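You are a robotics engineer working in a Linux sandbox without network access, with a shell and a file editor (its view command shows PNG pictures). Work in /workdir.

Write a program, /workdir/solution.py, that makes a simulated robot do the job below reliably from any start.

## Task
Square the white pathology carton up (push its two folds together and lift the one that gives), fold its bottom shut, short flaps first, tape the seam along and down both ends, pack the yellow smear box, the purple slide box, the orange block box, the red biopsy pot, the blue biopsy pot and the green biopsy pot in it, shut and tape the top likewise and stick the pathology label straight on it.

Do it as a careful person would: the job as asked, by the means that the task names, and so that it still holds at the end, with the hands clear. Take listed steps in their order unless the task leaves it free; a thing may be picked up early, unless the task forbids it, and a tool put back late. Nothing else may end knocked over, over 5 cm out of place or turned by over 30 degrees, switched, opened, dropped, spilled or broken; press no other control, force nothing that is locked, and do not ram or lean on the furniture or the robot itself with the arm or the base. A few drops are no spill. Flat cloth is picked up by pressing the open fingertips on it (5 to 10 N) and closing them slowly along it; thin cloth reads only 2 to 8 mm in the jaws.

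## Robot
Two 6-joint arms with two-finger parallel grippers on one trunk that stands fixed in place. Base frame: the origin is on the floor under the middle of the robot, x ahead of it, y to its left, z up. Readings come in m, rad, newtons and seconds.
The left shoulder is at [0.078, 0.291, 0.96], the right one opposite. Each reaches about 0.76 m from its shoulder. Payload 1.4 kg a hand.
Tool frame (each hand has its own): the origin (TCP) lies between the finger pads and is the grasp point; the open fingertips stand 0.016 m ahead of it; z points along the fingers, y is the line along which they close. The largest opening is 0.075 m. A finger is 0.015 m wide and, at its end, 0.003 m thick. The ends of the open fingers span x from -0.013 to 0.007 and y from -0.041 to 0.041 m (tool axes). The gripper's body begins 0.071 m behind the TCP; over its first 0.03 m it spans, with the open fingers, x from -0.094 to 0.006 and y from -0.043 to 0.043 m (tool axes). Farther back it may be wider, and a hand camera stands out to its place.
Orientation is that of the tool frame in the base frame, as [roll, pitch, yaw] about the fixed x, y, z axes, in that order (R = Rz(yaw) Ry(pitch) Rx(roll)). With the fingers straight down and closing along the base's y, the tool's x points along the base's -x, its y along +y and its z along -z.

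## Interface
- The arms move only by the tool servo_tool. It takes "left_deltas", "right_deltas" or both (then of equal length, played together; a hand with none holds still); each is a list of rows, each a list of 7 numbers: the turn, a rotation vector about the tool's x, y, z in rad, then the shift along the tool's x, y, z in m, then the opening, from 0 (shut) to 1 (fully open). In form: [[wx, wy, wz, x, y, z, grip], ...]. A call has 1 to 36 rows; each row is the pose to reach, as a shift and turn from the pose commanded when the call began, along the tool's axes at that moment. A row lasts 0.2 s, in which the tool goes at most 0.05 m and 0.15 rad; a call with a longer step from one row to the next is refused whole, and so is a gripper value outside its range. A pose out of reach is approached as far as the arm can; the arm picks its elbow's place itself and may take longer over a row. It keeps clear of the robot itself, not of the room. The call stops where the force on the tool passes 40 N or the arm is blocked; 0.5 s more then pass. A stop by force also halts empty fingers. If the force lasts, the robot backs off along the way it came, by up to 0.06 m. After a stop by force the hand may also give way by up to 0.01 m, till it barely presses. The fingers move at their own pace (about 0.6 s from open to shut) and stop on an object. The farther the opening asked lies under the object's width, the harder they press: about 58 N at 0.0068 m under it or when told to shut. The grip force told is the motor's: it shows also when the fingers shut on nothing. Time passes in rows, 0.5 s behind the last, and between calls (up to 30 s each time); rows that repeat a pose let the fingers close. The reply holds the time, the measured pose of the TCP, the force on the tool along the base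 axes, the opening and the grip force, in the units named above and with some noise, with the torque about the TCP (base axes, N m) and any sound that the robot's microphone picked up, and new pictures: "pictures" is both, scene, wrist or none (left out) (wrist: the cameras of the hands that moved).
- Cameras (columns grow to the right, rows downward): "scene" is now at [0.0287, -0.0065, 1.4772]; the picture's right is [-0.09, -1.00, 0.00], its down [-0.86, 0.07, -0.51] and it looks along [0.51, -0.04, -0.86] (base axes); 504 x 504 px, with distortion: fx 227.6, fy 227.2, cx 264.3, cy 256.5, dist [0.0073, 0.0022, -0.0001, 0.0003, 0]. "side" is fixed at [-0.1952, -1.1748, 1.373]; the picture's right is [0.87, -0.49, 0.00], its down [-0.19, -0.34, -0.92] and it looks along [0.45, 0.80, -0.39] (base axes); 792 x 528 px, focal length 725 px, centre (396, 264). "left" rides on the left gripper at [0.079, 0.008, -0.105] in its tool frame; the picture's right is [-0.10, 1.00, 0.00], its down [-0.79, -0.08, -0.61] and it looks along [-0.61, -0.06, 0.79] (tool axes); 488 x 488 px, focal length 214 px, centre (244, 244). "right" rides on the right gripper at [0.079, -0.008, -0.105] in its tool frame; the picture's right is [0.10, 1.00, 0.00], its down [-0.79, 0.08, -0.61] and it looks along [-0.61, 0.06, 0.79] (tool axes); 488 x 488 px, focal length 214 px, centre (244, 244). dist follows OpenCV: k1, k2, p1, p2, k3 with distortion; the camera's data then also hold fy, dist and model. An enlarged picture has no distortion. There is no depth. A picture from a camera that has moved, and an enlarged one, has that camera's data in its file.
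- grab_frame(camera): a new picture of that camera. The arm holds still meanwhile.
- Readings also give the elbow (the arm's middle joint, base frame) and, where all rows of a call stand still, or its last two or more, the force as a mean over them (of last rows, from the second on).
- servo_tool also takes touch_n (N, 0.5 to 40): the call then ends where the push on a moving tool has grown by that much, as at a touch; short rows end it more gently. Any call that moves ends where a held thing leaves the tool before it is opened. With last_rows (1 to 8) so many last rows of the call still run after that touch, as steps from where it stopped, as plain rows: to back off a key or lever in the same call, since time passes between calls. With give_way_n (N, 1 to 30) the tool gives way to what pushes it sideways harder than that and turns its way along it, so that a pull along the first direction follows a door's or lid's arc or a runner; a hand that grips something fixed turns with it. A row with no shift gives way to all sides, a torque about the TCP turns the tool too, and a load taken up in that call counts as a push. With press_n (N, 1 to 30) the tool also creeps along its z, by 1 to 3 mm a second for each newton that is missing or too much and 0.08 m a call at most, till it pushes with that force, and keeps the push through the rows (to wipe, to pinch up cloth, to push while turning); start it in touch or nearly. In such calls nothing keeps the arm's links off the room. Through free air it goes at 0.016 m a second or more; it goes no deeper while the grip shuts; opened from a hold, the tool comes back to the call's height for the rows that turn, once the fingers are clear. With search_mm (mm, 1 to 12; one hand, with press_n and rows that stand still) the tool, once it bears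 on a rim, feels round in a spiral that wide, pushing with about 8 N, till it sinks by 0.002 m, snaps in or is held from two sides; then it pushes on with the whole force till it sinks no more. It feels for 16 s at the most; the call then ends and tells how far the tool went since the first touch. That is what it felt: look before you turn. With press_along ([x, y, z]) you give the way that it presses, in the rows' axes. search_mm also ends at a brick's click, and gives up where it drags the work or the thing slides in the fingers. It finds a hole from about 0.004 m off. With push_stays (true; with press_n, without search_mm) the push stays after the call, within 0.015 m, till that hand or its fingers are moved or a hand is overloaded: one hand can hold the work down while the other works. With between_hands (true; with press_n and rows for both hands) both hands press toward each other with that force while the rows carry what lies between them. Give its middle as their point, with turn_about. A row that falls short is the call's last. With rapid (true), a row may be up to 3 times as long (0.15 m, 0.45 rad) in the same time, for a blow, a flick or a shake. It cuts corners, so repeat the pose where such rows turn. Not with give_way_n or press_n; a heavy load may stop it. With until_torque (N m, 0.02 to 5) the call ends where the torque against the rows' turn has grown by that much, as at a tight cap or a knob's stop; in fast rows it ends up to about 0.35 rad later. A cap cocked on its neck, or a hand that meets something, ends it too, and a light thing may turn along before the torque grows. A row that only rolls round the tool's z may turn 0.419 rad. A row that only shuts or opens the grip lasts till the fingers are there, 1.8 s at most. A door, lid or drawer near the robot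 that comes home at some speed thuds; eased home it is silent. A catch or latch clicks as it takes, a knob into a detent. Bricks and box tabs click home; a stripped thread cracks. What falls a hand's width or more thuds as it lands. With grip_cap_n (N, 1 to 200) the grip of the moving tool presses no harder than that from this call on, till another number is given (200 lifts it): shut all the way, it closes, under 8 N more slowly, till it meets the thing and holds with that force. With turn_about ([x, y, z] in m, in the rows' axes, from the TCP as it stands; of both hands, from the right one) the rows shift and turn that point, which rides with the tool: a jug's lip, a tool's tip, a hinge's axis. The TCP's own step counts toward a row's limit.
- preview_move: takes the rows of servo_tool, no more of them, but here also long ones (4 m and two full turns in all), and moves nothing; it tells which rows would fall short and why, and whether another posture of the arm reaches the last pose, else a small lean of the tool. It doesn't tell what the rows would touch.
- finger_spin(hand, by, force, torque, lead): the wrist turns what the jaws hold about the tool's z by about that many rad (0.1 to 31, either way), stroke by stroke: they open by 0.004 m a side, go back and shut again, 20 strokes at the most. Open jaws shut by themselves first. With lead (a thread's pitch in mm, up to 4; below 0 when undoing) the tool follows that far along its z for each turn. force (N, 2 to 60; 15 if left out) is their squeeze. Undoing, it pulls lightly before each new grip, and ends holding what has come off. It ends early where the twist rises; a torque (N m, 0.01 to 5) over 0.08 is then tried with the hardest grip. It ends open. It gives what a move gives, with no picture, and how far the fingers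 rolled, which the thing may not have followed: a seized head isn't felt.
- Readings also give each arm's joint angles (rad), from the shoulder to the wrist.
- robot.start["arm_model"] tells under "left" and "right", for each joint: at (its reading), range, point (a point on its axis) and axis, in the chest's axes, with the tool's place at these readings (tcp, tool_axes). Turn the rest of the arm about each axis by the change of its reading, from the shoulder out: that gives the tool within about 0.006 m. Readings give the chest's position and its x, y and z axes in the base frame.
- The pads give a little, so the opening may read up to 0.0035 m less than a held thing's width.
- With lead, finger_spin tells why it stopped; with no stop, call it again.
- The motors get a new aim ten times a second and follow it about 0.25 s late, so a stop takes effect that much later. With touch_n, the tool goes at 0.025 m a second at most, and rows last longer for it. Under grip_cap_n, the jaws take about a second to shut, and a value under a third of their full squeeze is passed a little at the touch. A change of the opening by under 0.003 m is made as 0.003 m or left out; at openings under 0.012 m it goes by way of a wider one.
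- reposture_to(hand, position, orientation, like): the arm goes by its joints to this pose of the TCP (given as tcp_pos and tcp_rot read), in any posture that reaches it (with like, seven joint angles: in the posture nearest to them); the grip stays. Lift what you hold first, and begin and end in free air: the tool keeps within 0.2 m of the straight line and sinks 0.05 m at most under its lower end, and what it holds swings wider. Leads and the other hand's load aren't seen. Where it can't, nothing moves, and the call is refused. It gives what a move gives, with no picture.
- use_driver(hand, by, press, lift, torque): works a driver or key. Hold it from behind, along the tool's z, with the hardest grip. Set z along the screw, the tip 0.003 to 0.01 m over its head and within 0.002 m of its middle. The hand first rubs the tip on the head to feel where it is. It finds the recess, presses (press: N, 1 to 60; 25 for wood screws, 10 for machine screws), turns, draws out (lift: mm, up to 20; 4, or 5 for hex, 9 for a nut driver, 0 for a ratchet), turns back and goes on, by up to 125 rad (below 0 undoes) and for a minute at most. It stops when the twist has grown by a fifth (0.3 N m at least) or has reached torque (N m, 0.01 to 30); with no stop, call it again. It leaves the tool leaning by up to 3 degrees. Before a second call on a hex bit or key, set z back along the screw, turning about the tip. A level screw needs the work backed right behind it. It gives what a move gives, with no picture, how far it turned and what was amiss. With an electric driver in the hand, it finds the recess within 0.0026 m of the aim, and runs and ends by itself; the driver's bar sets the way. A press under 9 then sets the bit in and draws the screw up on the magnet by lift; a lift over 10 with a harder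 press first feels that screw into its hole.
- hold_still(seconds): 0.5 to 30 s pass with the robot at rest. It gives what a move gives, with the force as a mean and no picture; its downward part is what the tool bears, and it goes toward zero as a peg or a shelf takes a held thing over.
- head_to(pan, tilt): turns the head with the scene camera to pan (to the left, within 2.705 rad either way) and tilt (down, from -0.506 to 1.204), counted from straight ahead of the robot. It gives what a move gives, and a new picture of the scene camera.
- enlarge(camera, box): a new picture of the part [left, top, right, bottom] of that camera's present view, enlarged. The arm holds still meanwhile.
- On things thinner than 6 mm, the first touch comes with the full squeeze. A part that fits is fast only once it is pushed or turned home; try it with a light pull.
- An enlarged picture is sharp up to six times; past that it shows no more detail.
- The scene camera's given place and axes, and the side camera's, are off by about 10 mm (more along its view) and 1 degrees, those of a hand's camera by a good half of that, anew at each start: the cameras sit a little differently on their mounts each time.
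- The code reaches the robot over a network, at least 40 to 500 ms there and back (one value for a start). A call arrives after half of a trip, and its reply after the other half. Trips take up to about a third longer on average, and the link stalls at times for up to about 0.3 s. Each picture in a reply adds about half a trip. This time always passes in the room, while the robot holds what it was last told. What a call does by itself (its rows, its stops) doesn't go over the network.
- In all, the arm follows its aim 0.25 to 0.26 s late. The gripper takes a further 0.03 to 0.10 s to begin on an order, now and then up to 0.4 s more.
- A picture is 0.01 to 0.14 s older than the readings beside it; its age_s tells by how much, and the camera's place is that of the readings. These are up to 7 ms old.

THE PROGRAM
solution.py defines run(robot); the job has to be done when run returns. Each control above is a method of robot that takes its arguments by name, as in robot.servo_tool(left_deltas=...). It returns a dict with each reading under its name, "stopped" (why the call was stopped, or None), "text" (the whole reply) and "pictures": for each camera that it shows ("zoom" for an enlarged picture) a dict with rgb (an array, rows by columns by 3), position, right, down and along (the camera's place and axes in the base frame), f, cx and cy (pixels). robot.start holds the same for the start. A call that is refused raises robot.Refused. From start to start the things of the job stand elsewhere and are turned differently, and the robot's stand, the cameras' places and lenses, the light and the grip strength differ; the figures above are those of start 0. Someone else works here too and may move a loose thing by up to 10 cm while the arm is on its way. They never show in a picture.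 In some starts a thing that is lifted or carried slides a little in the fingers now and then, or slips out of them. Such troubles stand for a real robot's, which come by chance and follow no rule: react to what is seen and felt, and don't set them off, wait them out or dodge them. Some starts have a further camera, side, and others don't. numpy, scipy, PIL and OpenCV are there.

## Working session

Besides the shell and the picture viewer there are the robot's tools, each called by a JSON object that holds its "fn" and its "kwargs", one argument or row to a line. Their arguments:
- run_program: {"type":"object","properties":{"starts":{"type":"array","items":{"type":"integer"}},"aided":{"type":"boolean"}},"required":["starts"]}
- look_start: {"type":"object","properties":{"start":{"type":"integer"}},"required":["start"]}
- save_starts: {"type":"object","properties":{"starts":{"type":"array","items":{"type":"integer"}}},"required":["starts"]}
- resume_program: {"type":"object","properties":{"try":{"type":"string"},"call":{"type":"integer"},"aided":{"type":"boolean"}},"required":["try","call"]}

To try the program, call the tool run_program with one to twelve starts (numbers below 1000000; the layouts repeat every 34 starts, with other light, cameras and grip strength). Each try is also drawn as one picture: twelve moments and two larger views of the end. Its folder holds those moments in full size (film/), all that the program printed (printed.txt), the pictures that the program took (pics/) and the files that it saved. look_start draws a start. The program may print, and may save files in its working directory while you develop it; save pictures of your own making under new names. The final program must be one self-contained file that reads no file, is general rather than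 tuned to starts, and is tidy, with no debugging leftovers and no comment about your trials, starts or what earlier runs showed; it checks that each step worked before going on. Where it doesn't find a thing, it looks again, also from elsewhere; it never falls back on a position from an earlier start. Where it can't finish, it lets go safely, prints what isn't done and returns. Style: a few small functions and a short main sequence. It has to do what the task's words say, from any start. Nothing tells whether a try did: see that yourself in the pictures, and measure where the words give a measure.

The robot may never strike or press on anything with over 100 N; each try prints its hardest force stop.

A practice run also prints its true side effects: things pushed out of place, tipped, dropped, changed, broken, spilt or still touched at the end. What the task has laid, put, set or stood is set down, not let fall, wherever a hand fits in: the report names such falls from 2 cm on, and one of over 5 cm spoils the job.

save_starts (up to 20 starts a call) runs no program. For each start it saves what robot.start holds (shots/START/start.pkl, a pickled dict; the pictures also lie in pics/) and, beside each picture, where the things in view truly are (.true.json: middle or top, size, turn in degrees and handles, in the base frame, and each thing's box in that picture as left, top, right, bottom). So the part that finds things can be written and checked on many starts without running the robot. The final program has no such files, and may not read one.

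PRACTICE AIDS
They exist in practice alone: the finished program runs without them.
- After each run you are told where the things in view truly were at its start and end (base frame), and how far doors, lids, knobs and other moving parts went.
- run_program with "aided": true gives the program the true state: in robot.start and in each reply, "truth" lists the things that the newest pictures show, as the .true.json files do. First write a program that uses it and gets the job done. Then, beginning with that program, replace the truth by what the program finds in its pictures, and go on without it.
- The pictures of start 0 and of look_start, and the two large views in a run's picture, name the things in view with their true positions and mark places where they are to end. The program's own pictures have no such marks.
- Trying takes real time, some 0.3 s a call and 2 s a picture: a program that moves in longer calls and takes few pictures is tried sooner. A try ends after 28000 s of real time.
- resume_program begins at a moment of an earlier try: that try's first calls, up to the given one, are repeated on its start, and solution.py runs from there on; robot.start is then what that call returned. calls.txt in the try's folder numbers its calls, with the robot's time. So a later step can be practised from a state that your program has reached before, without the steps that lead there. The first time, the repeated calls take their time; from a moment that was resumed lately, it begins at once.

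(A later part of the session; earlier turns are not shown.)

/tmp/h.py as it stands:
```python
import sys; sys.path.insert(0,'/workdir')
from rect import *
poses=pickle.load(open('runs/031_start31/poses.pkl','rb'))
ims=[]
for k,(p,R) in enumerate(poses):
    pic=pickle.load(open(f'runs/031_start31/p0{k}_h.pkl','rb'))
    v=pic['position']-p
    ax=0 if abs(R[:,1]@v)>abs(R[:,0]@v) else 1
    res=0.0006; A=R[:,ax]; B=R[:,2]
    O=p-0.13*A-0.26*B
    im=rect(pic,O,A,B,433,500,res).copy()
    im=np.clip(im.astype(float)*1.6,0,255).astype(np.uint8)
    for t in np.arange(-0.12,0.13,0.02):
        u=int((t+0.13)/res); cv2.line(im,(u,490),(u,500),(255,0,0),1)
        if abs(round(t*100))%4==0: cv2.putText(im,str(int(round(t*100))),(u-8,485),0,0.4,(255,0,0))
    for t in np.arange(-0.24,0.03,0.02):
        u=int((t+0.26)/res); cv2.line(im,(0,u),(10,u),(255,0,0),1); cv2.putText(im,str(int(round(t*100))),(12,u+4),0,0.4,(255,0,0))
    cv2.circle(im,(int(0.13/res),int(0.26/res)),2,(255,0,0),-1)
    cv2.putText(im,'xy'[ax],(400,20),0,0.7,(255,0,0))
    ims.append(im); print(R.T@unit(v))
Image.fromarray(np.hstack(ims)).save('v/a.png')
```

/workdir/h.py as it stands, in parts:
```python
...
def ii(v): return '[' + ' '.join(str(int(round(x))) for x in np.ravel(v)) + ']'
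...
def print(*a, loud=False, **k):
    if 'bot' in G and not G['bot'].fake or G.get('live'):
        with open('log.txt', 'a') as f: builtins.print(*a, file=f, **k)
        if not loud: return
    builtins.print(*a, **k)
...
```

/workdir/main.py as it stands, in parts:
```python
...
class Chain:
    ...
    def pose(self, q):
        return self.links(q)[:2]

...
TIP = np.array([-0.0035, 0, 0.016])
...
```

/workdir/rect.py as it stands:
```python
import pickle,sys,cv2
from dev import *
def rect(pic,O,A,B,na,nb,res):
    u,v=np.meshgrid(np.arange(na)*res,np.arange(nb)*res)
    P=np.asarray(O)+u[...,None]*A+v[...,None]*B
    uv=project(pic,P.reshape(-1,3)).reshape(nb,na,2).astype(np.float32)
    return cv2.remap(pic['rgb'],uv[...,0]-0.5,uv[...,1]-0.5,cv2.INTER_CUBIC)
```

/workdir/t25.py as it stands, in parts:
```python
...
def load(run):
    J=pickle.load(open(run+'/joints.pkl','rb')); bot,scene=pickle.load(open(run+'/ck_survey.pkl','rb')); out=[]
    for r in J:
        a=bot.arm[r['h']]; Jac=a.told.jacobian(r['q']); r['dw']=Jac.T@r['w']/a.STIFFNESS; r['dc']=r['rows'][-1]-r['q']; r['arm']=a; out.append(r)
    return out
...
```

```bash
cd /workdir && cat src/f_label.py && grep -n "close_up" src/*.py h.py && cat ed.py && grep -n -i -E "NOTE|RETRY|FAIL|^\[|stand" runs/109_start23/log.txt | head -30; grep -n -E "^\[|RETRY" runs/109_start28/log.txt | head
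```

```text
# ---------------------------------------------------------------- the label

LABEL_U = -0.034


def label_grip(along, bend):
    """Tool frame that pinches the end of a label, from its left a little, and bends that end up."""
    ahead, up = cosd(bend) * along - sind(bend) * Z, sind(bend) * along + cosd(bend) * Z
    z = cosd(20) * ahead - sind(20) * np.cross(Z, along)
    return frame(z, np.cross(up, z))


def take_label(bot, scene):
    """Pinch the label's free end, as flat as the arm can, and peel it off."""
    arm = bot.arm['right']

    def way_in(label):
        for bend in (40, 48, 56, 64, 72):
            R = label_grip(label.U, bend)
            p = label.at(0.014 * cosd(bend) + 0.018 * sind(bend) - 0.057, 0, 0.018 * cosd(bend) - 0.014 * sind(bend))
            way = [(p - back * R[:, 2] + up * Z, R, 0.8) for back, up in ((0.04, 0.03), (0.03, 0), (0, 0))]
            postures = [arm.posture(*pose[:2]) for pose in way + [(p + 0.13 * Z + 0.03 * label.U, R)]]
            if all(q is not None and arm.chain.slack(q) > 0.05 and bot.clearance('right', q, 0.8, ['feeder']) > 0.005 for q in postures):
                dev('say', 'bend', bend)
                return way
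        raise Trouble('the label is out of reach')

    bot.park()
    arm.tip = TIP
    label = approach(bot, scene.find_label, lambda label: {'right': way_in(label)[0]}, lambda: scene.close_up('right', label_wire, scene.label))
    bot.move({'right': way_in(label)[1:]}, speed=0.05)
    bot.settle('right')
    dev('peek', 'at', arm.at, 0.16, 'side')
    bot.go('right', grip=0.35, grip_cap_n=200)
    bot.go('right', arm.goal + 0.012 * Z, grip=0, rest=5)
    dev('peek', 'shut', arm.at, 0.16, 'side')
    bot.go('right', arm.goal + 0.118 * Z + 0.03 * label.U, speed=0.05)
    dev('peek', 'up', arm.at - 0.03 * Z, 0.2, 'side')
    arm.take(0, NO_PUSH, beads(*[(TIP + across, TIP + across + 0.1 * np.array([sind(20), 0, cosd(20)]), 0.015)
                                 for across in np.outer([-0.03, 0.03], [cosd(20), 0, -sind(20)])]))


def stick_label(bot, scene):
    """Set the label's far end on the near flap, lower the rest and draw the fingers out from under it."""
    arm = bot.arm['right']

    def laid(box, slope, up=0):
        return box.at(LABEL_U, 0.057 - 0.099 * cosd(slope), 0.004 + 0.099 * sind(slope) + up), label_grip(box.V, 45), 0

    if not len(arm.cargo):
        take_label(bot, scene)
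    box = approach(bot, scene.find_box, lambda box: {'right': laid(box, 52, 0.025)})
    arm.drop()
    shift, twist = scene.sight_label(arm.goal, box.V, 52)
    dev('say', shift, twist, str(bot.T['pathology label']))
    way = [(p - shift, turn(-twist) @ R) for p, R, _ in [laid(box, 52, 0.012)] + [laid(box, slope) for slope in (52, 40, 28, 16, 6)]]
    bot.move({'right': way[:1]}, speed=0.05)
    bot.settle('right', within=0.0015, tries=3)
    bot.move({'right': way[1:]}, speed=0.03)
    dev('peek', 'laid', box.top, 0.3, 'side')
    bot.go('right', grip=0.25, rest=4)
    out = arm.goal - 0.035 * unit(arm.R[:, 2] * [1, 1, 0])
    bot.move({'right': [(out,), (out + 0.04 * Z,)]}, speed=0.04)
    bot.park()


def rub_label(bot, scene):
    """Press the label on in its middle, then rub it all over with the fingertips."""
    arm = bot.arm['left']
    arm.tip = TIP
    label = approach(bot, scene.find_stuck_label, lambda label: {'left': (label.at(0, 0, 0.03), lean(-label.U, -label.V, 30), 0)})
    bot.move({'left': [(label.at(0, 0, 0.002),), (None, None, None, -7 * Z)]}, speed=0.04)
    strokes = [(-0.05, 0), (0.05, 0)] + [(u * way, v) for v, way in ((0.026, 1), (0.009, -1), (-0.009, 1), (-0.026, -1)) for u in (0.05, -0.05)]
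    bot.move({'left': [(label.at(u, v, 0.002),) for u, v in strokes]}, speed=0.04)
    dev('peek', 'rubbed', label.top, 0.3, 'side')
    bot.move({'left': [(None, None, None, NO_PUSH), (arm.goal + 0.05 * Z,)]}, speed=0.06)
    bot.park()
    if abs(wrap(scene.find_stuck_label().angle - scene.box.angle - 90)) > 5:
        raise Trouble('the label is not straight')
    dev('say', str(bot.T['pathology label']))
src/b_scene.py:280:    def close_up(self, h, wire, pose):
src/b_scene.py:377:    def box_close_up(self, h):
src/b_scene.py:378:        return self.close_up(h, lambda values: carton_wire(np.r_[values, self.skew, self.flaps], self.box.top[2]), self.box)
src/c_job.py:9:def approach(bot, find, poses, close_up=lambda: None, known=None):
src/c_job.py:18:        before, thing = thing, close_up() or find()
src/d_tape.py:39:                       lambda: scene.close_up('right', gun_wire, scene.gun))
src/e_pack.py:37:                    lambda: scene.close_up('left', lambda values: item_wire(values, size), scene.items[name]), scene.items[name])
src/e_pack.py:61:    way = way_down(approach(bot, scene.find_box, lambda box: {'left': way_down(box)[0]}, lambda: scene.box_close_up('left')))
src/f_label.py:32:    label = approach(bot, scene.find_label, lambda label: {'right': way_in(label)[0]}, lambda: scene.close_up('right', label_wire, scene.label))
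h.py:157:    def close_up(self, h, wire, pose): return pose
def sub(p, *pairs):
    p='/workdir/'+p; s=open(p).read()
    for a,b in pairs:
        assert a in s, (p,a)
        s=s.replace(a,b)
    open(p,'w').write(s)
def between(p, a, b, new):
    p='/workdir/'+p; s=open(p).read(); i=s.index(a); j=s.index(b,i+1) if b else len(s)
    open(p,'w').write(s[:i]+new+s[j:])
12:[l 0.83 [1 2 2] [-5 -1 2 12 8 6] [-3 -3 -1]]    fit 10 flat car 0.97/128 [519 -106 -1 0] 
15:[r 0.74 [3 0 -6] [-6 -18 5 -26 -25 -51] [-18 -9 -3]]    fit 12 flat car 0.97/128 [519 -106 -1 0] 
36:   stand right [-1, 55, 0] -1.0
38:   RETRY 237 stand overturn:1320 carry:1362 the right hand cannot reach [0.561 0.007 0.98 ]
39:   SOUND 246 stand thud
48:   RETRY 276 stand stand_up:1367 overturn:1328 the carton has not turned over
53:   RETRY 300 stand stand_up:1366 find_box:986 locate:940 the carton is not seen
58:   RETRY 324 stand stand_up:1366 find_box:986 locate:940 the carton is not seen
63:   RETRY 348 stand stand_up:1366 find_box:986 locate:940 the carton is not seen
68:   RETRY 372 stand stand_up:1366 find_box:986 locate:940 the carton is not seen
73:   RETRY 396 stand stand_up:1366 find_box:986 locate:940 the carton is not seen
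74:FAIL stand persist:2013 stand_up:1366 find_box:986 locate:940 the carton is not seen call 406
12:[l 0.86 [3 -7 -1] [-8 -7 11 12 8 -29] [-2 -10 -3]]    fit 10 flat car 0.89/132 [463 -21 6 0] 
14:   RETRY 93 calL calibrat:1995 calibrat:893 the left arm cannot be calibrated
15:[l 0.86 [3 -7 -1] [1 -6 9 12 11 -24] [-8 -5 -3]]    fit 13 flat car 0.94/128 [462 -21 6 0] 
16:   RETRY 149 calL calibrat:1995 calibrat:893 the left arm cannot be calibrated
17:[l 0.86 [3 -7 -1] [-10 -7 12 11 9 -27] [-4 -11 -3]]    fit 15 flat car 0.89/132 [463 -21 6 0] 
21:[r 0.85 [-8 0 2] [8 4 3 50 30 -17] [21 3 1]]    fit 18 flat car 0.89/132 [463 -21 6 0] 
69:   RETRY 528 longs fold_lon:1513 the long flaps do not stay down
80:[-2 7 -4][0 8 10]rip[-1 8 0][-1 10 -3][-1 11 -1][-2 5 3]rip[1 -1 1][1 -10 1]rip[3 -5 0]rip[2 1 1]rip[0 -3 0]rip   91 beside  bbf=90 bw=89 fbf=90 lbf=90 lw=91 rbf=90 [0.471, -0.074, 0.866] -37.0 90 l[-1 1 -3] r[2 -1 0]
81:[-1 4 0]rip[-1 3 -1]rip[-2 3 -2]rip[-3 6 -3]rip[-1 0 -4]rip[-4 0 -6]rip   steep 58
84:[3 5 -3][-10 -2 -6][-6 -7 -5]rip[1 -7 -4]rip[2 -7 -2][2 -7 -1][2 -6 1]   92 rolled  bbf=90 bw=89 fbf=90 lbf=90 lw=91 rbf=90 [0.479, -0.067, 0.866] -36.0 90 l[2 7 -3] r[1 1 1]
```

```bash
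cd /workdir && sed -n 1,22p runs/109_start28/log.txt | cut -c1-200; sed -n 22,40p runs/109_start23/log.txt | cut -c1-250; python - <<'E'
import pickle,glob,numpy as np, h
for f in sorted(glob.glob('runs/109_start28/p0[01]*fit_flat.pkl')):
    d=pickle.load(open(f,'rb')); print(f[-18:], np.round(d['values'],4), d['truth'].get('C',{}).get('centre'), d['truth'].get('C',{}).get('yaw'))
E
```

```text
   fit 0 flat car 0.89/132 [463 -21 6 0] 
   fit 1 tape gun 0.93/148 [405 -305 6] 
   fit 2 label 0.94/134 [464 -448 -17] 
   fit 3 yellow s 1.00/105 [579 409 -45] 
   fit 4 purple s 0.98/105 [458 292 -44] 
   fit 5 orange b 0.96/101 [518 351 -51] 
   fit 6 red biop 0.85/73 [392 361 -9] 
   fit 7 blue bio 0.89/72 [453 420 -9] 
   fit 8 green bi 0.90/61 [514 478 -9] 

== survey 46
[l 0.86 [3 -7 -1] [-8 -7 11 12 8 -29] [-2 -10 -3]]    fit 10 flat car 0.89/132 [463 -21 6 0] 
   fit 11 gape 0.92/132 [454 -22 6 4] 
   RETRY 93 calL calibrat:1995 calibrat:893 the left arm cannot be calibrated
[l 0.86 [3 -7 -1] [1 -6 9 12 11 -24] [-8 -5 -3]]    fit 13 flat car 0.94/128 [462 -21 6 0] 
   RETRY 149 calL calibrat:1995 calibrat:893 the left arm cannot be calibrated
[l 0.86 [3 -7 -1] [-10 -7 12 11 9 -27] [-4 -11 -3]]    fit 15 flat car 0.89/132 [463 -21 6 0] 
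   fit 16 gape 0.95/132 [462 -21 7 0] 

== calL 206
[r 0.85 [-8 0 2] [8 4 3 50 30 -17] [21 3 1]]    fit 18 flat car 0.89/132 [463 -21 6 0] 
   fit 19 gape 0.95/132 [462 -21 7 0] 
   fit 17 flat car 0.89/99 [494 -78 1 8] 
   fit 18 gape 0.96/94 [510 -77 2 0] 
   fit 19 flat car 0.89/91 [510 -72 -2 0] 
   fit 20 gape 0.93/95 [507 -72 -2 2] 
   fit 21 flat car 0.92/98 [508 -72 -2 1] 
   fit 22 gape 0.95/100 [506 -72 -2 2] 
   fit 23 flat car 0.88/120 [508 -72 -2 1] 
   fit 24 gape 0.96/122 [505 -73 -2 3] 
   touch 0.371 -0.0 0.742 0.756 -24.326 [ 0.505 -0.073 -1.649] 2.954
   a9 F8 slip-1 z15   a11 F11 slip-1 z19   a12 F14 slip-1 z22   a14 F16 slip-0 z26   a14 F19 slip-0 z30   a14 F22 slip0 z31   a16 F20 slip-1 z32   a22 F15 slip-4 z49   a29 F12 slip-7 z64   a37 F9 slip-8 z84   a46 F8 slip-11 z103   a55 F7 slip-15 z115
   26 overfolded  bbf=0 btf=0 bw=45 fbf=0 ftf=0 lbf=0 lw=135 [0.515, -0.009, 0.742] -90.0 0 l[-2 0 -3] r[-8 -29 32]
   27 left   [0.525, -0.03, 0.742] -88.0 0 l[-3 0 -4]

== square 222
   stand right [-1, 55, 0] -1.0
   31 carried  bbf=-9 btf=0 bw=90 fbf=0 lbf=0 lw=90 rbf=0 [0.426, 0.001, 0.851] -83.0 48 l[-3 1 -6]
   RETRY 237 stand overturn:1320 carry:1362 the right hand cannot reach [0.561 0.007 0.98 ]
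   SOUND 246 stand thud
   fit 32 carton2 0.15/303 [456 14 0 2 78 20 39 105] 
/p000_fit_flat.pkl [ 0.463 -0.021  6.049 -0.034] [0.457, 0.053, 0.742] -84.0
/p010_fit_flat.pkl [ 0.463 -0.021  6.048 -0.035] [0.457, 0.053, 0.742] -84.0
/p013_fit_flat.pkl [ 0.462 -0.021  6.467 -0.154] [0.457, 0.053, 0.742] -84.0
/p015_fit_flat.pkl [ 0.463 -0.021  6.043 -0.036] [0.457, 0.053, 0.742] -84.0
/p018_fit_flat.pkl [ 0.463 -0.021  6.04  -0.035] [0.457, 0.053, 0.742] -84.0
```

```bash
cd /workdir && grep -h NOTE runs/109_start*/log.txt | cut -c1-230; grep -n -B3 -A12 "^50[0-9] longs" runs/109_start28/trace.txt | head -5; grep "longs " runs/109_start2/trace.txt | cut -c1-200 | sed -n 8,40p
```

```text
   NOTE 447 tape ['the left forearm leant on something, up to 10 N']
   NOTE 448 tape ['the left forearm leant on something, up to 11 N']
   NOTE 778 shorts2 ['stopped in row 11 (right hand): the force on the tool passed its limit at 40 N (the readings are from after the stop); the commanded pose is now the measured one']
   NOTE 452 tape ['the left forearm leant on something, up to 10 N']
   NOTE 453 tape ['the left forearm leant on something, up to 9 N']
   NOTE 155 square ["right hand out of reach, approached as far as the arm can: row 7 (row 7: the arm would meet the robot's body; short by 0.004 m and 0.017 rad)"]
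   NOTE 409 longs ['stopped in row 6 (left hand): the held thing left the tool; the commanded pose is now the measured one']
   NOTE 440 longs ['left hand out of reach, approached as far as the arm can: row 2 (row 2: joint 4 at its end (1 is at the shoulder); short by 0.019 m and 0.035 rad)']
   NOTE 535 tape ['the left forearm leant on something, up to 10 N']
   NOTE 879 shorts2 ['stopped in row 11 (right hand): the force on the tool passed its limit at 40 N (the readings are from after the stop); the commanded pose is now the measured one']
   NOTE 340 longs ['stopped in row 9 (left hand): the held thing left the tool; the commanded pose is now the measured one']
   NOTE 371 longs ['left hand out of reach, approached as far as the arm can: row 2 (row 2: joint 4 at its end (1 is at the shoulder); short by 0.004 m and 0.0 rad)']
   NOTE 502 longs ['stopped in row 20 (left hand): the held thing left the tool; the commanded pose is now the measured one']
   NOTE 532 longs ['left hand out of reach, approached as far as the arm can: row 2 (row 2: joint 4 at its end (1 is at the shoulder); short by 0.005 m and 0.0 rad)']
   NOTE 644 tape ['the left forearm leant on something, up to 8 N']
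   NOTE 645 tape ['the left forearm leant on something, up to 13 N']
   109 gripped   NOTE 738 yellow ['stopped in row 3 (left hand): the held thing left the tool; the commanded pose is now the measured one']
   NOTE 765 yellow ['stopped in row 2 (left hand): the force on the tool passed its limit at 66 N (the readings are from after the stop); the commanded pose is now the measured one']
   120 gripped r[-1 0 -4]   NOTE 798 yellow ['stopped in row 8 (left hand): the held thing left the tool; the commanded pose is now the measured one']
   NOTE 317 gunturn ['stopped in row 4 (right hand): the held thing left the tool; the commanded pose is now the measured one']
   NOTE 473 tape ['the left forearm leant on something, up to 5 N']
   NOTE 615 purple ['stopped in row 3 (left hand): the held thing left the tool; the commanded pose is now the measured one']
   NOTE 505 tape ['the left forearm leant on something, up to 7 N']
   NOTE 506 tape ['the left forearm leant on something, up to 17 N']
   NOTE 507 tape ['the left forearm leant on something, up to 4 N']
   a6 F8 slip0 z12   a8 F11 slip0 z17   a10 F14 slip0 z23   a11 F16 slip-0 z29   a11 F19 slip0 z30   NOTE 185 square ['stopped in row 3 (left hand): the force on the tool passed its limit at 40 N (the readings are from after the s
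   104 gripped l[-6 2 -3]   NOTE 703 purple ['stopped in row 3 (left hand): the held thing left the tool; the commanded pose is now the measured one']
319-497 longs fold_lon:1491 r[503 -26 952]e[1 0 0]F[0 0 0]w75 q[50 46 139 60 127 -33][0 0 0 -1 0 -1] 
320-498 longs fold_lon:1491 r[502 -26 952]e[0 1 0]F[0 0 0]w75 q[50 46 139 61 127 -31][0 0 0 0 -1 1] 
321-499 longs fold_lon:1492 r[511 -11 927]e[9 15 28]F[0 0 0]w75 q[50 46 154 37 124 -29][0 -3 -2 -4 -4 3] 
322:500 longs fold_lon:1494 l[475 84 964]e[9 13 16]F[0 0 -4]w17 q[63 11 243 -76 184 -58][-3 -2 -1 -2 3 12] 
323:501 longs fold_lon:1496 r[520 -101 1051]e[-1 -1 4]F[0 0 0]w75 q[32 46 98 105 117 -48][0 -2 2 -1 -1 0] 
385 longs pinch:1435 l[469 118 1007]e[-1 1 -3]F[0 0 0]w38 q[25 39 128 103 99 -87][0 0 1 0 0 0] 
386 longs pinch:1436 l[484 79 964]e[0 -1 -1]F[0 0 0]w38 q[33 48 134 85 102 -78][0 1 -1 1 0 0] 
387 longs pinch:1437 l[484 79 962]e[0 -1 -3]F[0 0 0]w3 q[33 48 134 84 103 -77][0 1 -1 0 0 1] 
388 longs shift_bo:1475 l[511 71 964]e[-4 -2 -1]F[0 0 0]w3 q[43 43 145 58 143 -18][0 0 0 1 -1 0] 
389 longs let_go:1443 l[512 71 964]e[-3 -1 -1]F[0 0 0]w30 q[43 43 145 58 143 -18][0 0 0 1 -2 0] 
390 longs let_go:1444 l[480 91 1015]e[-2 -5 6]F[0 0 0]w30 q[42 25 149 68 142 -20][1 -2 1 -1 0 0] 
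395 longs pinch:1435 l[434 131 981]e[0 2 -1]F[0 0 0]w38 q[28 -16 242 -29 121 -17][-1 0 0 0 -1 0] 
398 longs pinch:1435 l[436 131 984]e[2 2 1]F[0 0 0]w38 q[28 -16 242 -30 122 -17][0 0 0 -1 0 0] 
399 longs pinch:1435 l[435 129 983]e[1 0 1]F[0 0 0]w38 q[29 -16 242 -29 122 -17][0 0 0 -1 0 0] 
400 longs pinch:1436 l[480 95 963]e[0 0 1]F[0 0 0]w38 q[35 8 227 -41 128 -14][0 0 0 -1 0 0] 
401 longs pinch:1437 l[482 94 969]e[3 -2 7]F[0 0 0]w3 q[35 9 226 -41 128 -13][0 0 -1 -1 0 1] 
402 longs fold_lon:1489 r[487 -104 1056]e[-8 -77 39]F[0 0 0]w75 q[36 49 93 123 132 -35][-13 -11 0 15 0 1] 
403 longs fold_lon:1489 r[493 -30 1013]e[-1 -3 -4]F[0 0 0]w75 q[49 60 94 108 132 -36][0 0 2 0 0 0] 
404 longs fold_lon:1490 r[493 -28 952]e[-2 -1 0]F[0 0 0]w75 q[49 55 126 79 132 -36][0 -1 1 0 0 0] 
405 longs fold_lon:1491 r[494 -26 953]e[-1 1 1]F[0 0 0]w75 q[49 55 126 79 131 -36][0 0 0 0 0 0] 
406 longs fold_lon:1492 r[501 -13 927]e[7 14 28]F[0 0 0]w75 q[49 56 139 58 128 -36][1 -2 -4 -1 -3 0] 
407 longs fold_lon:1494 l[469 82 966]e[9 12 17]F[0 0 -4]w14 q[65 13 242 -73 185 -70][-3 -2 -1 -2 2 8] 
408 longs fold_lon:1496 r[514 -102 1049]e[1 -1 2]F[0 0 0]w75 q[32 61 77 126 123 -51][0 0 0 0 0 0] 
409 longs fold_lon:1498 l[456 58 938]e[3 -2 16]F[0 0 -6]w4 q[77 29 245 -93 197 -108][-4 -13 -2 15 -9 38] 
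411 longs fold_lon:1500 l[462 69 951]e[2 -1 2]F[0 0 0]w3 q[68 15 241 -69 184 -79][0 0 -1 1 1 -1] 
412 longs let_go:1443 l[462 69 951]e[2 -1 2]F[0 0 0]w30 q[68 15 241 -69 184 -79][1 0 -1 1 1 -1] 
413 longs let_go:1444 l[406 93 964]e[0 1 -1]F[0 0 0]w30 q[73 -12 259 -58 188 -78][0 0 -1 3 0 -1] 
414 longs fold_lon:1485 r[280 -568 987]e[26 8 2]F[0 0 0]w75 q[-87 18 154 120 155 -2][7 3 -4 0 -2 -4] 
415 longs fold_lon:1485 r[255 -575 985]e[1 1 -1]F[0 0 0]w75 q[-93 15 158 119 157 2][1 0 1 -1 0 0] 
418 longs pinch:1435 l[338 -1 977]e[-4 0 -5]F[0 0 0]w38 q[91 -19 243 -25 180 3][1 1 -2 5 1 -2] 
421 longs pinch:1435 l[340 -3 979]e[-3 -1 -3]F[0 0 0]w38 q[91 -19 243 -26 180 3][1 0 -2 4 1 -2] 
422 longs pinch:1435 l[343 -3 984]e[1 -1 2]F[0 0 0]w38 q[90 -19 243 -29 179 5][0 0 -1 1 0 1] 
423 longs pinch:1435 l[343 -1 981]e[1 0 -2]F[0 0 0]w38 q[89 -19 244 -30 179 5][0 0 0 -1 -1 0] 
424 longs pinch:1435 l[344 -2 982]e[1 0 0]F[0 0 0]w38 q[89 -19 244 -30 179 4][0 0 0 0 0 0] 
425 longs pinch:1436 l[388 -35 962]e[0 1 0]F[0 0 0]w38 q[85 7 230 -43 175 3][0 0 1 -1 0 -1] 
426 longs pinch:1437 l[389 -35 963]e[1 0 1]F[0 0 0]w3 q[85 7 229 -42 175 2][0 0 0 -1 -1 -1] 
427 longs fold_lon:1494 l[412 -4 950]e[5 6 1]F[0 0 -4]w3 q[52 17 239 -69 122 63][-1 -1 1 -1 2 -5] 
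428 longs fold_lon:1498 l[417 7 922]e[3 7 0]F[0 0 -6]w5 q[40 44 243 -104 99 129][-1 -1 2 -1 2 -7] 
```

```bash
cd /workdir && for s in 0 2 5 9 12 19 26 28 33; do echo "start $s"; grep -h -E "fold_lon:14(92|94|98)" runs/109_start$s/trace.txt | cut -d' ' -f1-11 | sed 's/fold_lon:14//; s/F\[.*\]w/ w/; s/ q.*//' | tr '\n' ';'; echo; done; grep -h -E "carton2|  [0-9]+ (84|overfolded|ploughed)" runs/109_start2/log.txt | sed -n 1,16p | cut -c1-200
```

```text
start 0
352 longs 92 r[508 1 930]e[11 15 31] w75;353 longs 94 l[463 85 950]e[2 2 1] w3;355 longs 98 l[455 73 921]e[1 1 -1] w5;356 longs 98 l[454 73 920]e[1 1 -1] w5;373 longs 94 l[415 18 952]e[2 1 3] w3;374 longs 98 l[424 28 923]e[2 0 2] w5;375 longs 98 l[423 28 923]e[2 1 1] w5;865 longs2 92 r[495 -14 830]e[-1 4 5] w75;866 longs2 94 l[463 78 875]e[-2 -3 0] w3;868 longs2 98 l[456 67 851]e[0 -3 4] w5;869 longs2 98 l[456 67 851]e[0 -4 4] w5;887 longs2 94 l[410 14 878]e[2 0 3] w3;888 longs2 98 l[418 24 850]e[2 0 3] w5;889 longs2 98 l[418 24 850]e[2 0 3] w5;
start 2
406 longs 92 r[501 -13 927]e[7 14 28] w75;407 longs 94 l[469 82 966]e[9 12 17] w14;409 longs 98 l[456 58 938]e[3 -2 16] w4;427 longs 94 l[412 -4 950]e[5 6 1] w3;428 longs 98 l[417 7 922]e[3 7 0] w5;429 longs 98 l[417 7 922]e[3 7 0] w5;462 longs 94 l[461 58 951]e[-3 -5 2] w3;463 longs 98 l[454 46 923]e[-3 -6 1] w5;464 longs 98 l[453 46 922]e[-3 -6 1] w5;966 longs2 92 r[490 -28 831]e[-1 3 7] w74;967 longs2 94 l[461 65 876]e[1 -2 2] w3;969 longs2 98 l[454 54 848]e[2 -2 1] w5;970 longs2 98 l[454 54 848]e[2 -3 0] w5;987 longs2 94 l[410 3 876]e[3 2 2] w3;988 longs2 98 l[419 13 848]e[3 2 1] w5;989 longs2 98 l[419 13 848]e[3 2 0] w5;
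start 5
408 longs 92 r[490 -24 906]e[-3 2 7] w75;409 longs 94 l[458 69 951]e[0 -1 2] w3;411 longs 98 l[451 59 924]e[0 -1 2] w5;412 longs 98 l[451 59 924]e[0 -1 2] w5;429 longs 94 l[403 -2 950]e[0 -1 1] w3;430 longs 98 l[411 7 924]e[-1 -2 2] w5;431 longs 98 l[410 7 924]e[-1 -2 2] w5;
start 9
483 longs 92 r[488 -29 906]e[-3 4 7] w75;484 longs 94 l[454 60 954]e[0 -4 6] w3;486 longs 98 l[446 46 926]e[-1 -8 5] w4;487 longs 98 l[446 46 926]e[-1 -7 4] w4;503 longs 94 l[405 -16 951]e[2 -3 2] w3;504 longs 98 l[413 -7 925]e[3 -4 4] w5;505 longs 98 l[413 -7 925]e[3 -4 3] w5;
start 12
355 longs 92 r[494 -19 912]e[2 10 13] w75;356 longs 94 l[458 67 951]e[0 -2 3] w3;358 longs 98 l[451 56 925]e[1 -3 3] w5;359 longs 98 l[451 56 924]e[1 -2 3] w5;377 longs 94 l[403 4 950]e[0 1 1] w3;378 longs 98 l[412 13 924]e[0 0 3] w4;379 longs 98 l[412 13 924]e[0 0 3] w5;818 longs2 92 r[486 -34 829]e[-1 1 5] w74;819 longs2 94 l[458 67 875]e[2 3 1] w3;821 longs2 98 l[450 57 850]e[2 4 3] w5;822 longs2 98 l[450 57 850]e[2 4 3] w5;840 longs2 94 l[403 -6 879]e[2 -1 5] w3;841 longs2 98 l[412 4 853]e[2 -1 6] w4;842 longs2 98 l[412 4 853]e[2 -1 6] w4;
start 19
443 longs 92 r[477 -5 906]e[0 5 7] w75;444 longs 94 l[448 83 954]e[7 -4 5] w3;446 longs 98 l[445 69 928]e[11 -8 6] w5;447 longs 98 l[444 69 928]e[11 -8 6] w5;467 longs 94 l[399 15 961]e[10 2 12] w3;468 longs 98 l[409 23 931]e[12 0 9] w4;469 longs 98 l[409 23 931]e[12 0 9] w4;1021 longs2 92 r[479 -9 829]e[0 3 4] w75;1022 longs2 94 l[450 90 876]e[7 5 2] w3;1024 longs2 98 l[449 78 853]e[13 3 6] w5;1025 longs2 98 l[449 78 853]e[13 3 6] w5;1046 longs2 94 l[402 20 880]e[7 4 5] w3;1047 longs2 98 l[412 22 854]e[9 -4 6] w5;1048 longs2 98 l[412 22 854]e[9 -4 7] w5;
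start 26
337 longs 92 r[501 -15 925]e[7 15 26] w75;338 longs 94 l[463 74 964]e[6 8 15] w12;340 longs 98 l[449 49 932]e[0 -7 10] w4;358 longs 94 l[408 -15 951]e[4 6 2] w3;359 longs 98 l[414 -4 924]e[3 6 2] w5;360 longs 98 l[413 -4 924]e[3 6 2] w5;394 longs 94 l[455 53 947]e[-3 0 -2] w3;395 longs 98 l[450 44 923]e[-1 1 1] w4;396 longs 98 l[450 44 922]e[-1 1 1] w4;868 longs2 92 r[488 -32 832]e[-2 3 7] w75;869 longs2 94 l[457 62 875]e[0 0 1] w3;871 longs2 98 l[448 51 848]e[-1 -1 1] w5;872 longs2 98 l[448 51 848]e[-1 -1 1] w5;889 longs2 94 l[401 -12 875]e[0 2 1] w3;890 longs2 98 l[408 -2 849]e[-1 1 2] w4;891 longs2 98 l[408 -2 849]e[-1 1 2] w4;
start 28
499 longs 92 r[511 -11 927]e[9 15 28] w75;500 longs 94 l[475 84 964]e[9 13 16] w17;502 longs 98 l[460 54 928]e[1 -7 6] w6;519 longs 94 l[419 -3 949]e[-3 4 0] w3;520 longs 98 l[424 8 922]e[-4 4 0] w5;521 longs 98 l[424 8 922]e[-5 4 0] w5;566 longs 94 l[469 69 950]e[1 -4 1] w3;567 longs 98 l[464 59 926]e[4 -4 5] w4;568 longs 98 l[464 59 926]e[4 -4 4] w4;1145 longs2 92 r[507 -26 858]e[13 6 34] w72;1146 longs2 94 l[478 89 891]e[16 23 17] w20;1148 longs2 98 l[466 33 914]e[12 -23 67] w32;1149 longs2 98 l[467 40 906]e[12 -16 59] w31;1170 longs2 94 l[442 -45 907]e[12 0 32] w17;1171 longs2 98 l[459 -29 920]e[25 4 73] w37;1172 longs2 98 l[458 -30 920]e[24 3 73] w37;1228 longs2 92 r[510 -17 849]e[7 9 25] w75;1229 longs2 94 l[466 75 873]e[0 4 -1] w3;1231 longs2 98 l[459 64 849]e[1 4 2] w5;1232 longs2 98 l[459 64 849]e[1 4 2] w5;1250 longs2 94 l[417 6 875]e[0 1 1] w3;1251 longs2 98 l[424 15 850]e[0 0 3] w5;1252 longs2 98 l[424 15 849]e[0 0 2] w5;
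start 33
373 longs 92 r[511 -13 924]e[12 11 25] w75;374 longs 94 l[463 74 951]e[1 2 2] w3;376 longs 98 l[456 62 923]e[1 0 2] w5;377 longs 98 l[455 62 923]e[1 0 1] w5;395 longs 94 l[411 0 953]e[4 0 4] w3;396 longs 98 l[418 10 923]e[3 1 2] w5;397 longs 98 l[418 11 923]e[3 1 1] w5;
   34 overfolded  bbf=0 btf=0 bw=45 fbf=0 rbf=-0 rtf=-0 rw=135 [0.444, 0.012, 0.742] -95.0 0 l[3 0 4] r[-11 -22 17]
   fit 40 carton2 0.55/445 [408 -16 19 -3 39 -3 -4 3] 
   48 ploughed  bbf=-3 fbf=0 lbf=0 ltf=0 lw=90 rbf=89 rw=90 [0.357, -0.017, 0.866] -71.0 90 l[0 1 -2] r[-7 -4 -4]
   51 ploughed  bbf=-3 fbf=0 lbf=86 lw=87 rbf=45 rtf=0 rw=87 [0.356, -0.015, 0.866] -69.0 90 l[-2 1 -2] r[2 -2 -1]
   54 overfolded  bw=93 lbf=149 ltf=0 lw=87 rbf=143 rtf=0 rw=87 [0.356, -0.015, 0.866] -69.0 90 l[-7 15 -10] r[1 -14 -7]
   64 84  bbf=61 bw=88 fbf=0 lbf=89 ltf=0 lw=92 rbf=86 [0.459, -0.092, 0.866] -40.0 89
   67 84  bbf=25 bw=91 fbf=79 lbf=89 ltf=0 lw=89 rbf=89 [0.462, -0.086, 0.866] -37.0 90 l[3 7 0]
   72 84  bbf=81 bw=89 fbf=44 lbf=89 ltf=0 lw=91 rbf=89 [0.462, -0.09, 0.868] -38.0 90 l[-3 -6 1] r[-1 2 -4]
   fit 88 carton2 0.64/384 [506 -26 53 1 84 84 87 95] 
   fit 90 carton2 0.65/382 [505 -26 53 1 81 83 86 95] 
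   fit 91 carton2 0.68/111 [507 -23 52 0 81 85 82 95] bbf=90 fbf=90 lbf=90 lw=90 rbf=90 rtf=0 rw=90
   156 ploughed  btf=1 lbf=90 ltf=92 lw=90 rbf=90 rtf=-1 rw=90 [0.36, -0.009, 0.792] 101.0 90 r[1 -6 -7]
   161 ploughed  btf=1 bw=90 lbf=90 ltf=48 lw=90 rtf=85 rw=90 [0.359, -0.007, 0.792] 102.0 90 l[2 1 -1] r[8 2 6]
   164 overfolded  bw=90 lbf=90 ltf=130 lw=90 rbf=90 rtf=130 rw=90 [0.359, -0.006, 0.792] 101.0 90 l[-3 5 0] r[0 -3 0]
   172 84  bbf=90 btf=80 bw=90 ftf=-2 rbf=90 rtf=89 rw=90 [0.456, -0.08, 0.793] 140.0 90 l[2 -3 0] r[2 -2 2]
   175 84  btf=45 bw=90 fbf=90 ftf=80 rbf=90 rtf=89 rw=90 [0.454, -0.08, 0.792] 139.0 90 l[3 2 0] r[1 -2 -3]
```

```bash
cd /workdir && python - <<'E'
import pickle, numpy as np, h
from h import *
for s in (0,2,26,28,33,5,12):
    J = pickle.load(open(f'runs/109_start{s}/joints.pkl','rb')); bot, scene = pickle.load(open(f'runs/109_start{s}/ck_longs.pkl','rb')); a = bot.arm['right']; box = scene.box
    for k,j in enumerate(J):
        if j['line']=='fold_lon:1492':
            prev=[i for i in J[:k] if i['h']=='right'][-1]
            p,R=a.chain.pose(j['q']); w=j['w']-prev['w']; F=R.T@w[:3]; T=R.T@w[3:]
            # line of action in the tool x-z plane
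            builtins.print(s,j['stage'],'F box',np.round(w[:3]@box.axes,1),'F tool',np.round(F,1),'T tool',np.round(T,2),'tip',ii(((p+R@TIP)-box.top)@box.axes*1000), 'closest', ii(np.cross(F,T)/(F@F)*1000))
E
grep -h "fit_carton2" /dev/null; ls runs/109_start2/p05[6-9]* runs/109_start2/p06[0-5]* | grep png
```

```text
0 longs F box [-7.4  3.   7.9] F tool [  0.    3.4 -10.7] T tool [-0.02  0.52  0.05] tip [1 3 13] closest [46 2 1]
0 longs2 F box [10.5 -3.6  8.9] F tool [-13.7  -3.5  -1. ] T tool [0.02 0.37 0.14] tip [-19 3 -87] closest [-1 9 -25]
2 longs F box [14.2 -6.  15.3] F tool [-20.5  -6.7  -2.7] T tool [ 0.06  0.31 -0.04] tip [9 9 10] closest [2 -2 -13]
2 longs2 F box [10.5 -3.   7.7] F tool [-13.   -2.8  -0.1] T tool [0.12 0.32 0.06] tip [-10 8 -86] closest [-1 5 -22]
26 longs F box [-6.3  3.6  8.6] F tool [ -1.    3.7 -10.6] T tool [-0.01  0.54  0.  ] tip [19 14 8] closest [45 1 -4]
26 longs2 F box [-1.4  0.9  3.1] F tool [-0.7  1.  -3.3] T tool [-0.07  0.32  0.06] tip [-2 14 -85] closest [89 21 -12]
28 longs F box [-7.   2.9 10.4] F tool [ -1.7   3.1 -12.4] T tool [-0.05  0.96  0.31] tip [-2 1 10] closest [78 7 -9]
28 longs2 F box [ 5.1 -4.  15.2] F tool [-13.5  -4.6  -8.3] T tool [ 0.06  0.57 -0.06] tip [-16 -5 -59] closest [18 -5 -27]
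28 longs2 F box [ 8.3 -3.  12.1] F tool [-14.   -3.3  -4.2] T tool [-0.15  0.97  0.2 ] tip [-7 -1 -68] closest [15 15 -63]
33 longs F box [15.4 -5.9 17. ] F tool [-22.2  -7.7  -3.2] T tool [-0.02  0.92  0.09] tip [14 0 7] closest [4 4 -36]
5 longs F box [-12.3   4.5   4.3] F tool [  7.2   5.2 -10.6] T tool [-0.09  0.26  0.08] tip [-8 6 -11] closest [17 2 12]
12 longs F box [-11.9   5.6   3.3] F tool [ 6.7  6.7 -9.7] T tool [-0.23  0.2   0.07] tip [0 10 -5] closest [13 10 16]
12 longs2 F box [ 9.6 -3.9  7. ] F tool [-11.7  -4.4  -0.1] T tool [ 0.11  0.49 -0.02] tip [-16 5 -88] closest [1 -2 -33]
runs/109_start2/p056_fit_tape.png
runs/109_start2/p057_fit_close.png
runs/109_start2/p058_fit_carton2.png
runs/109_start2/p059_fit_carton2.png
runs/109_start2/p060_fit_carton2.png
runs/109_start2/p061_fit_carton2.png
runs/109_start2/p062_fit_carton2.png
runs/109_start2/p063_fit_carton2.png
runs/109_start2/p064_84.png
runs/109_start2/p065_fit_carton2.png
```

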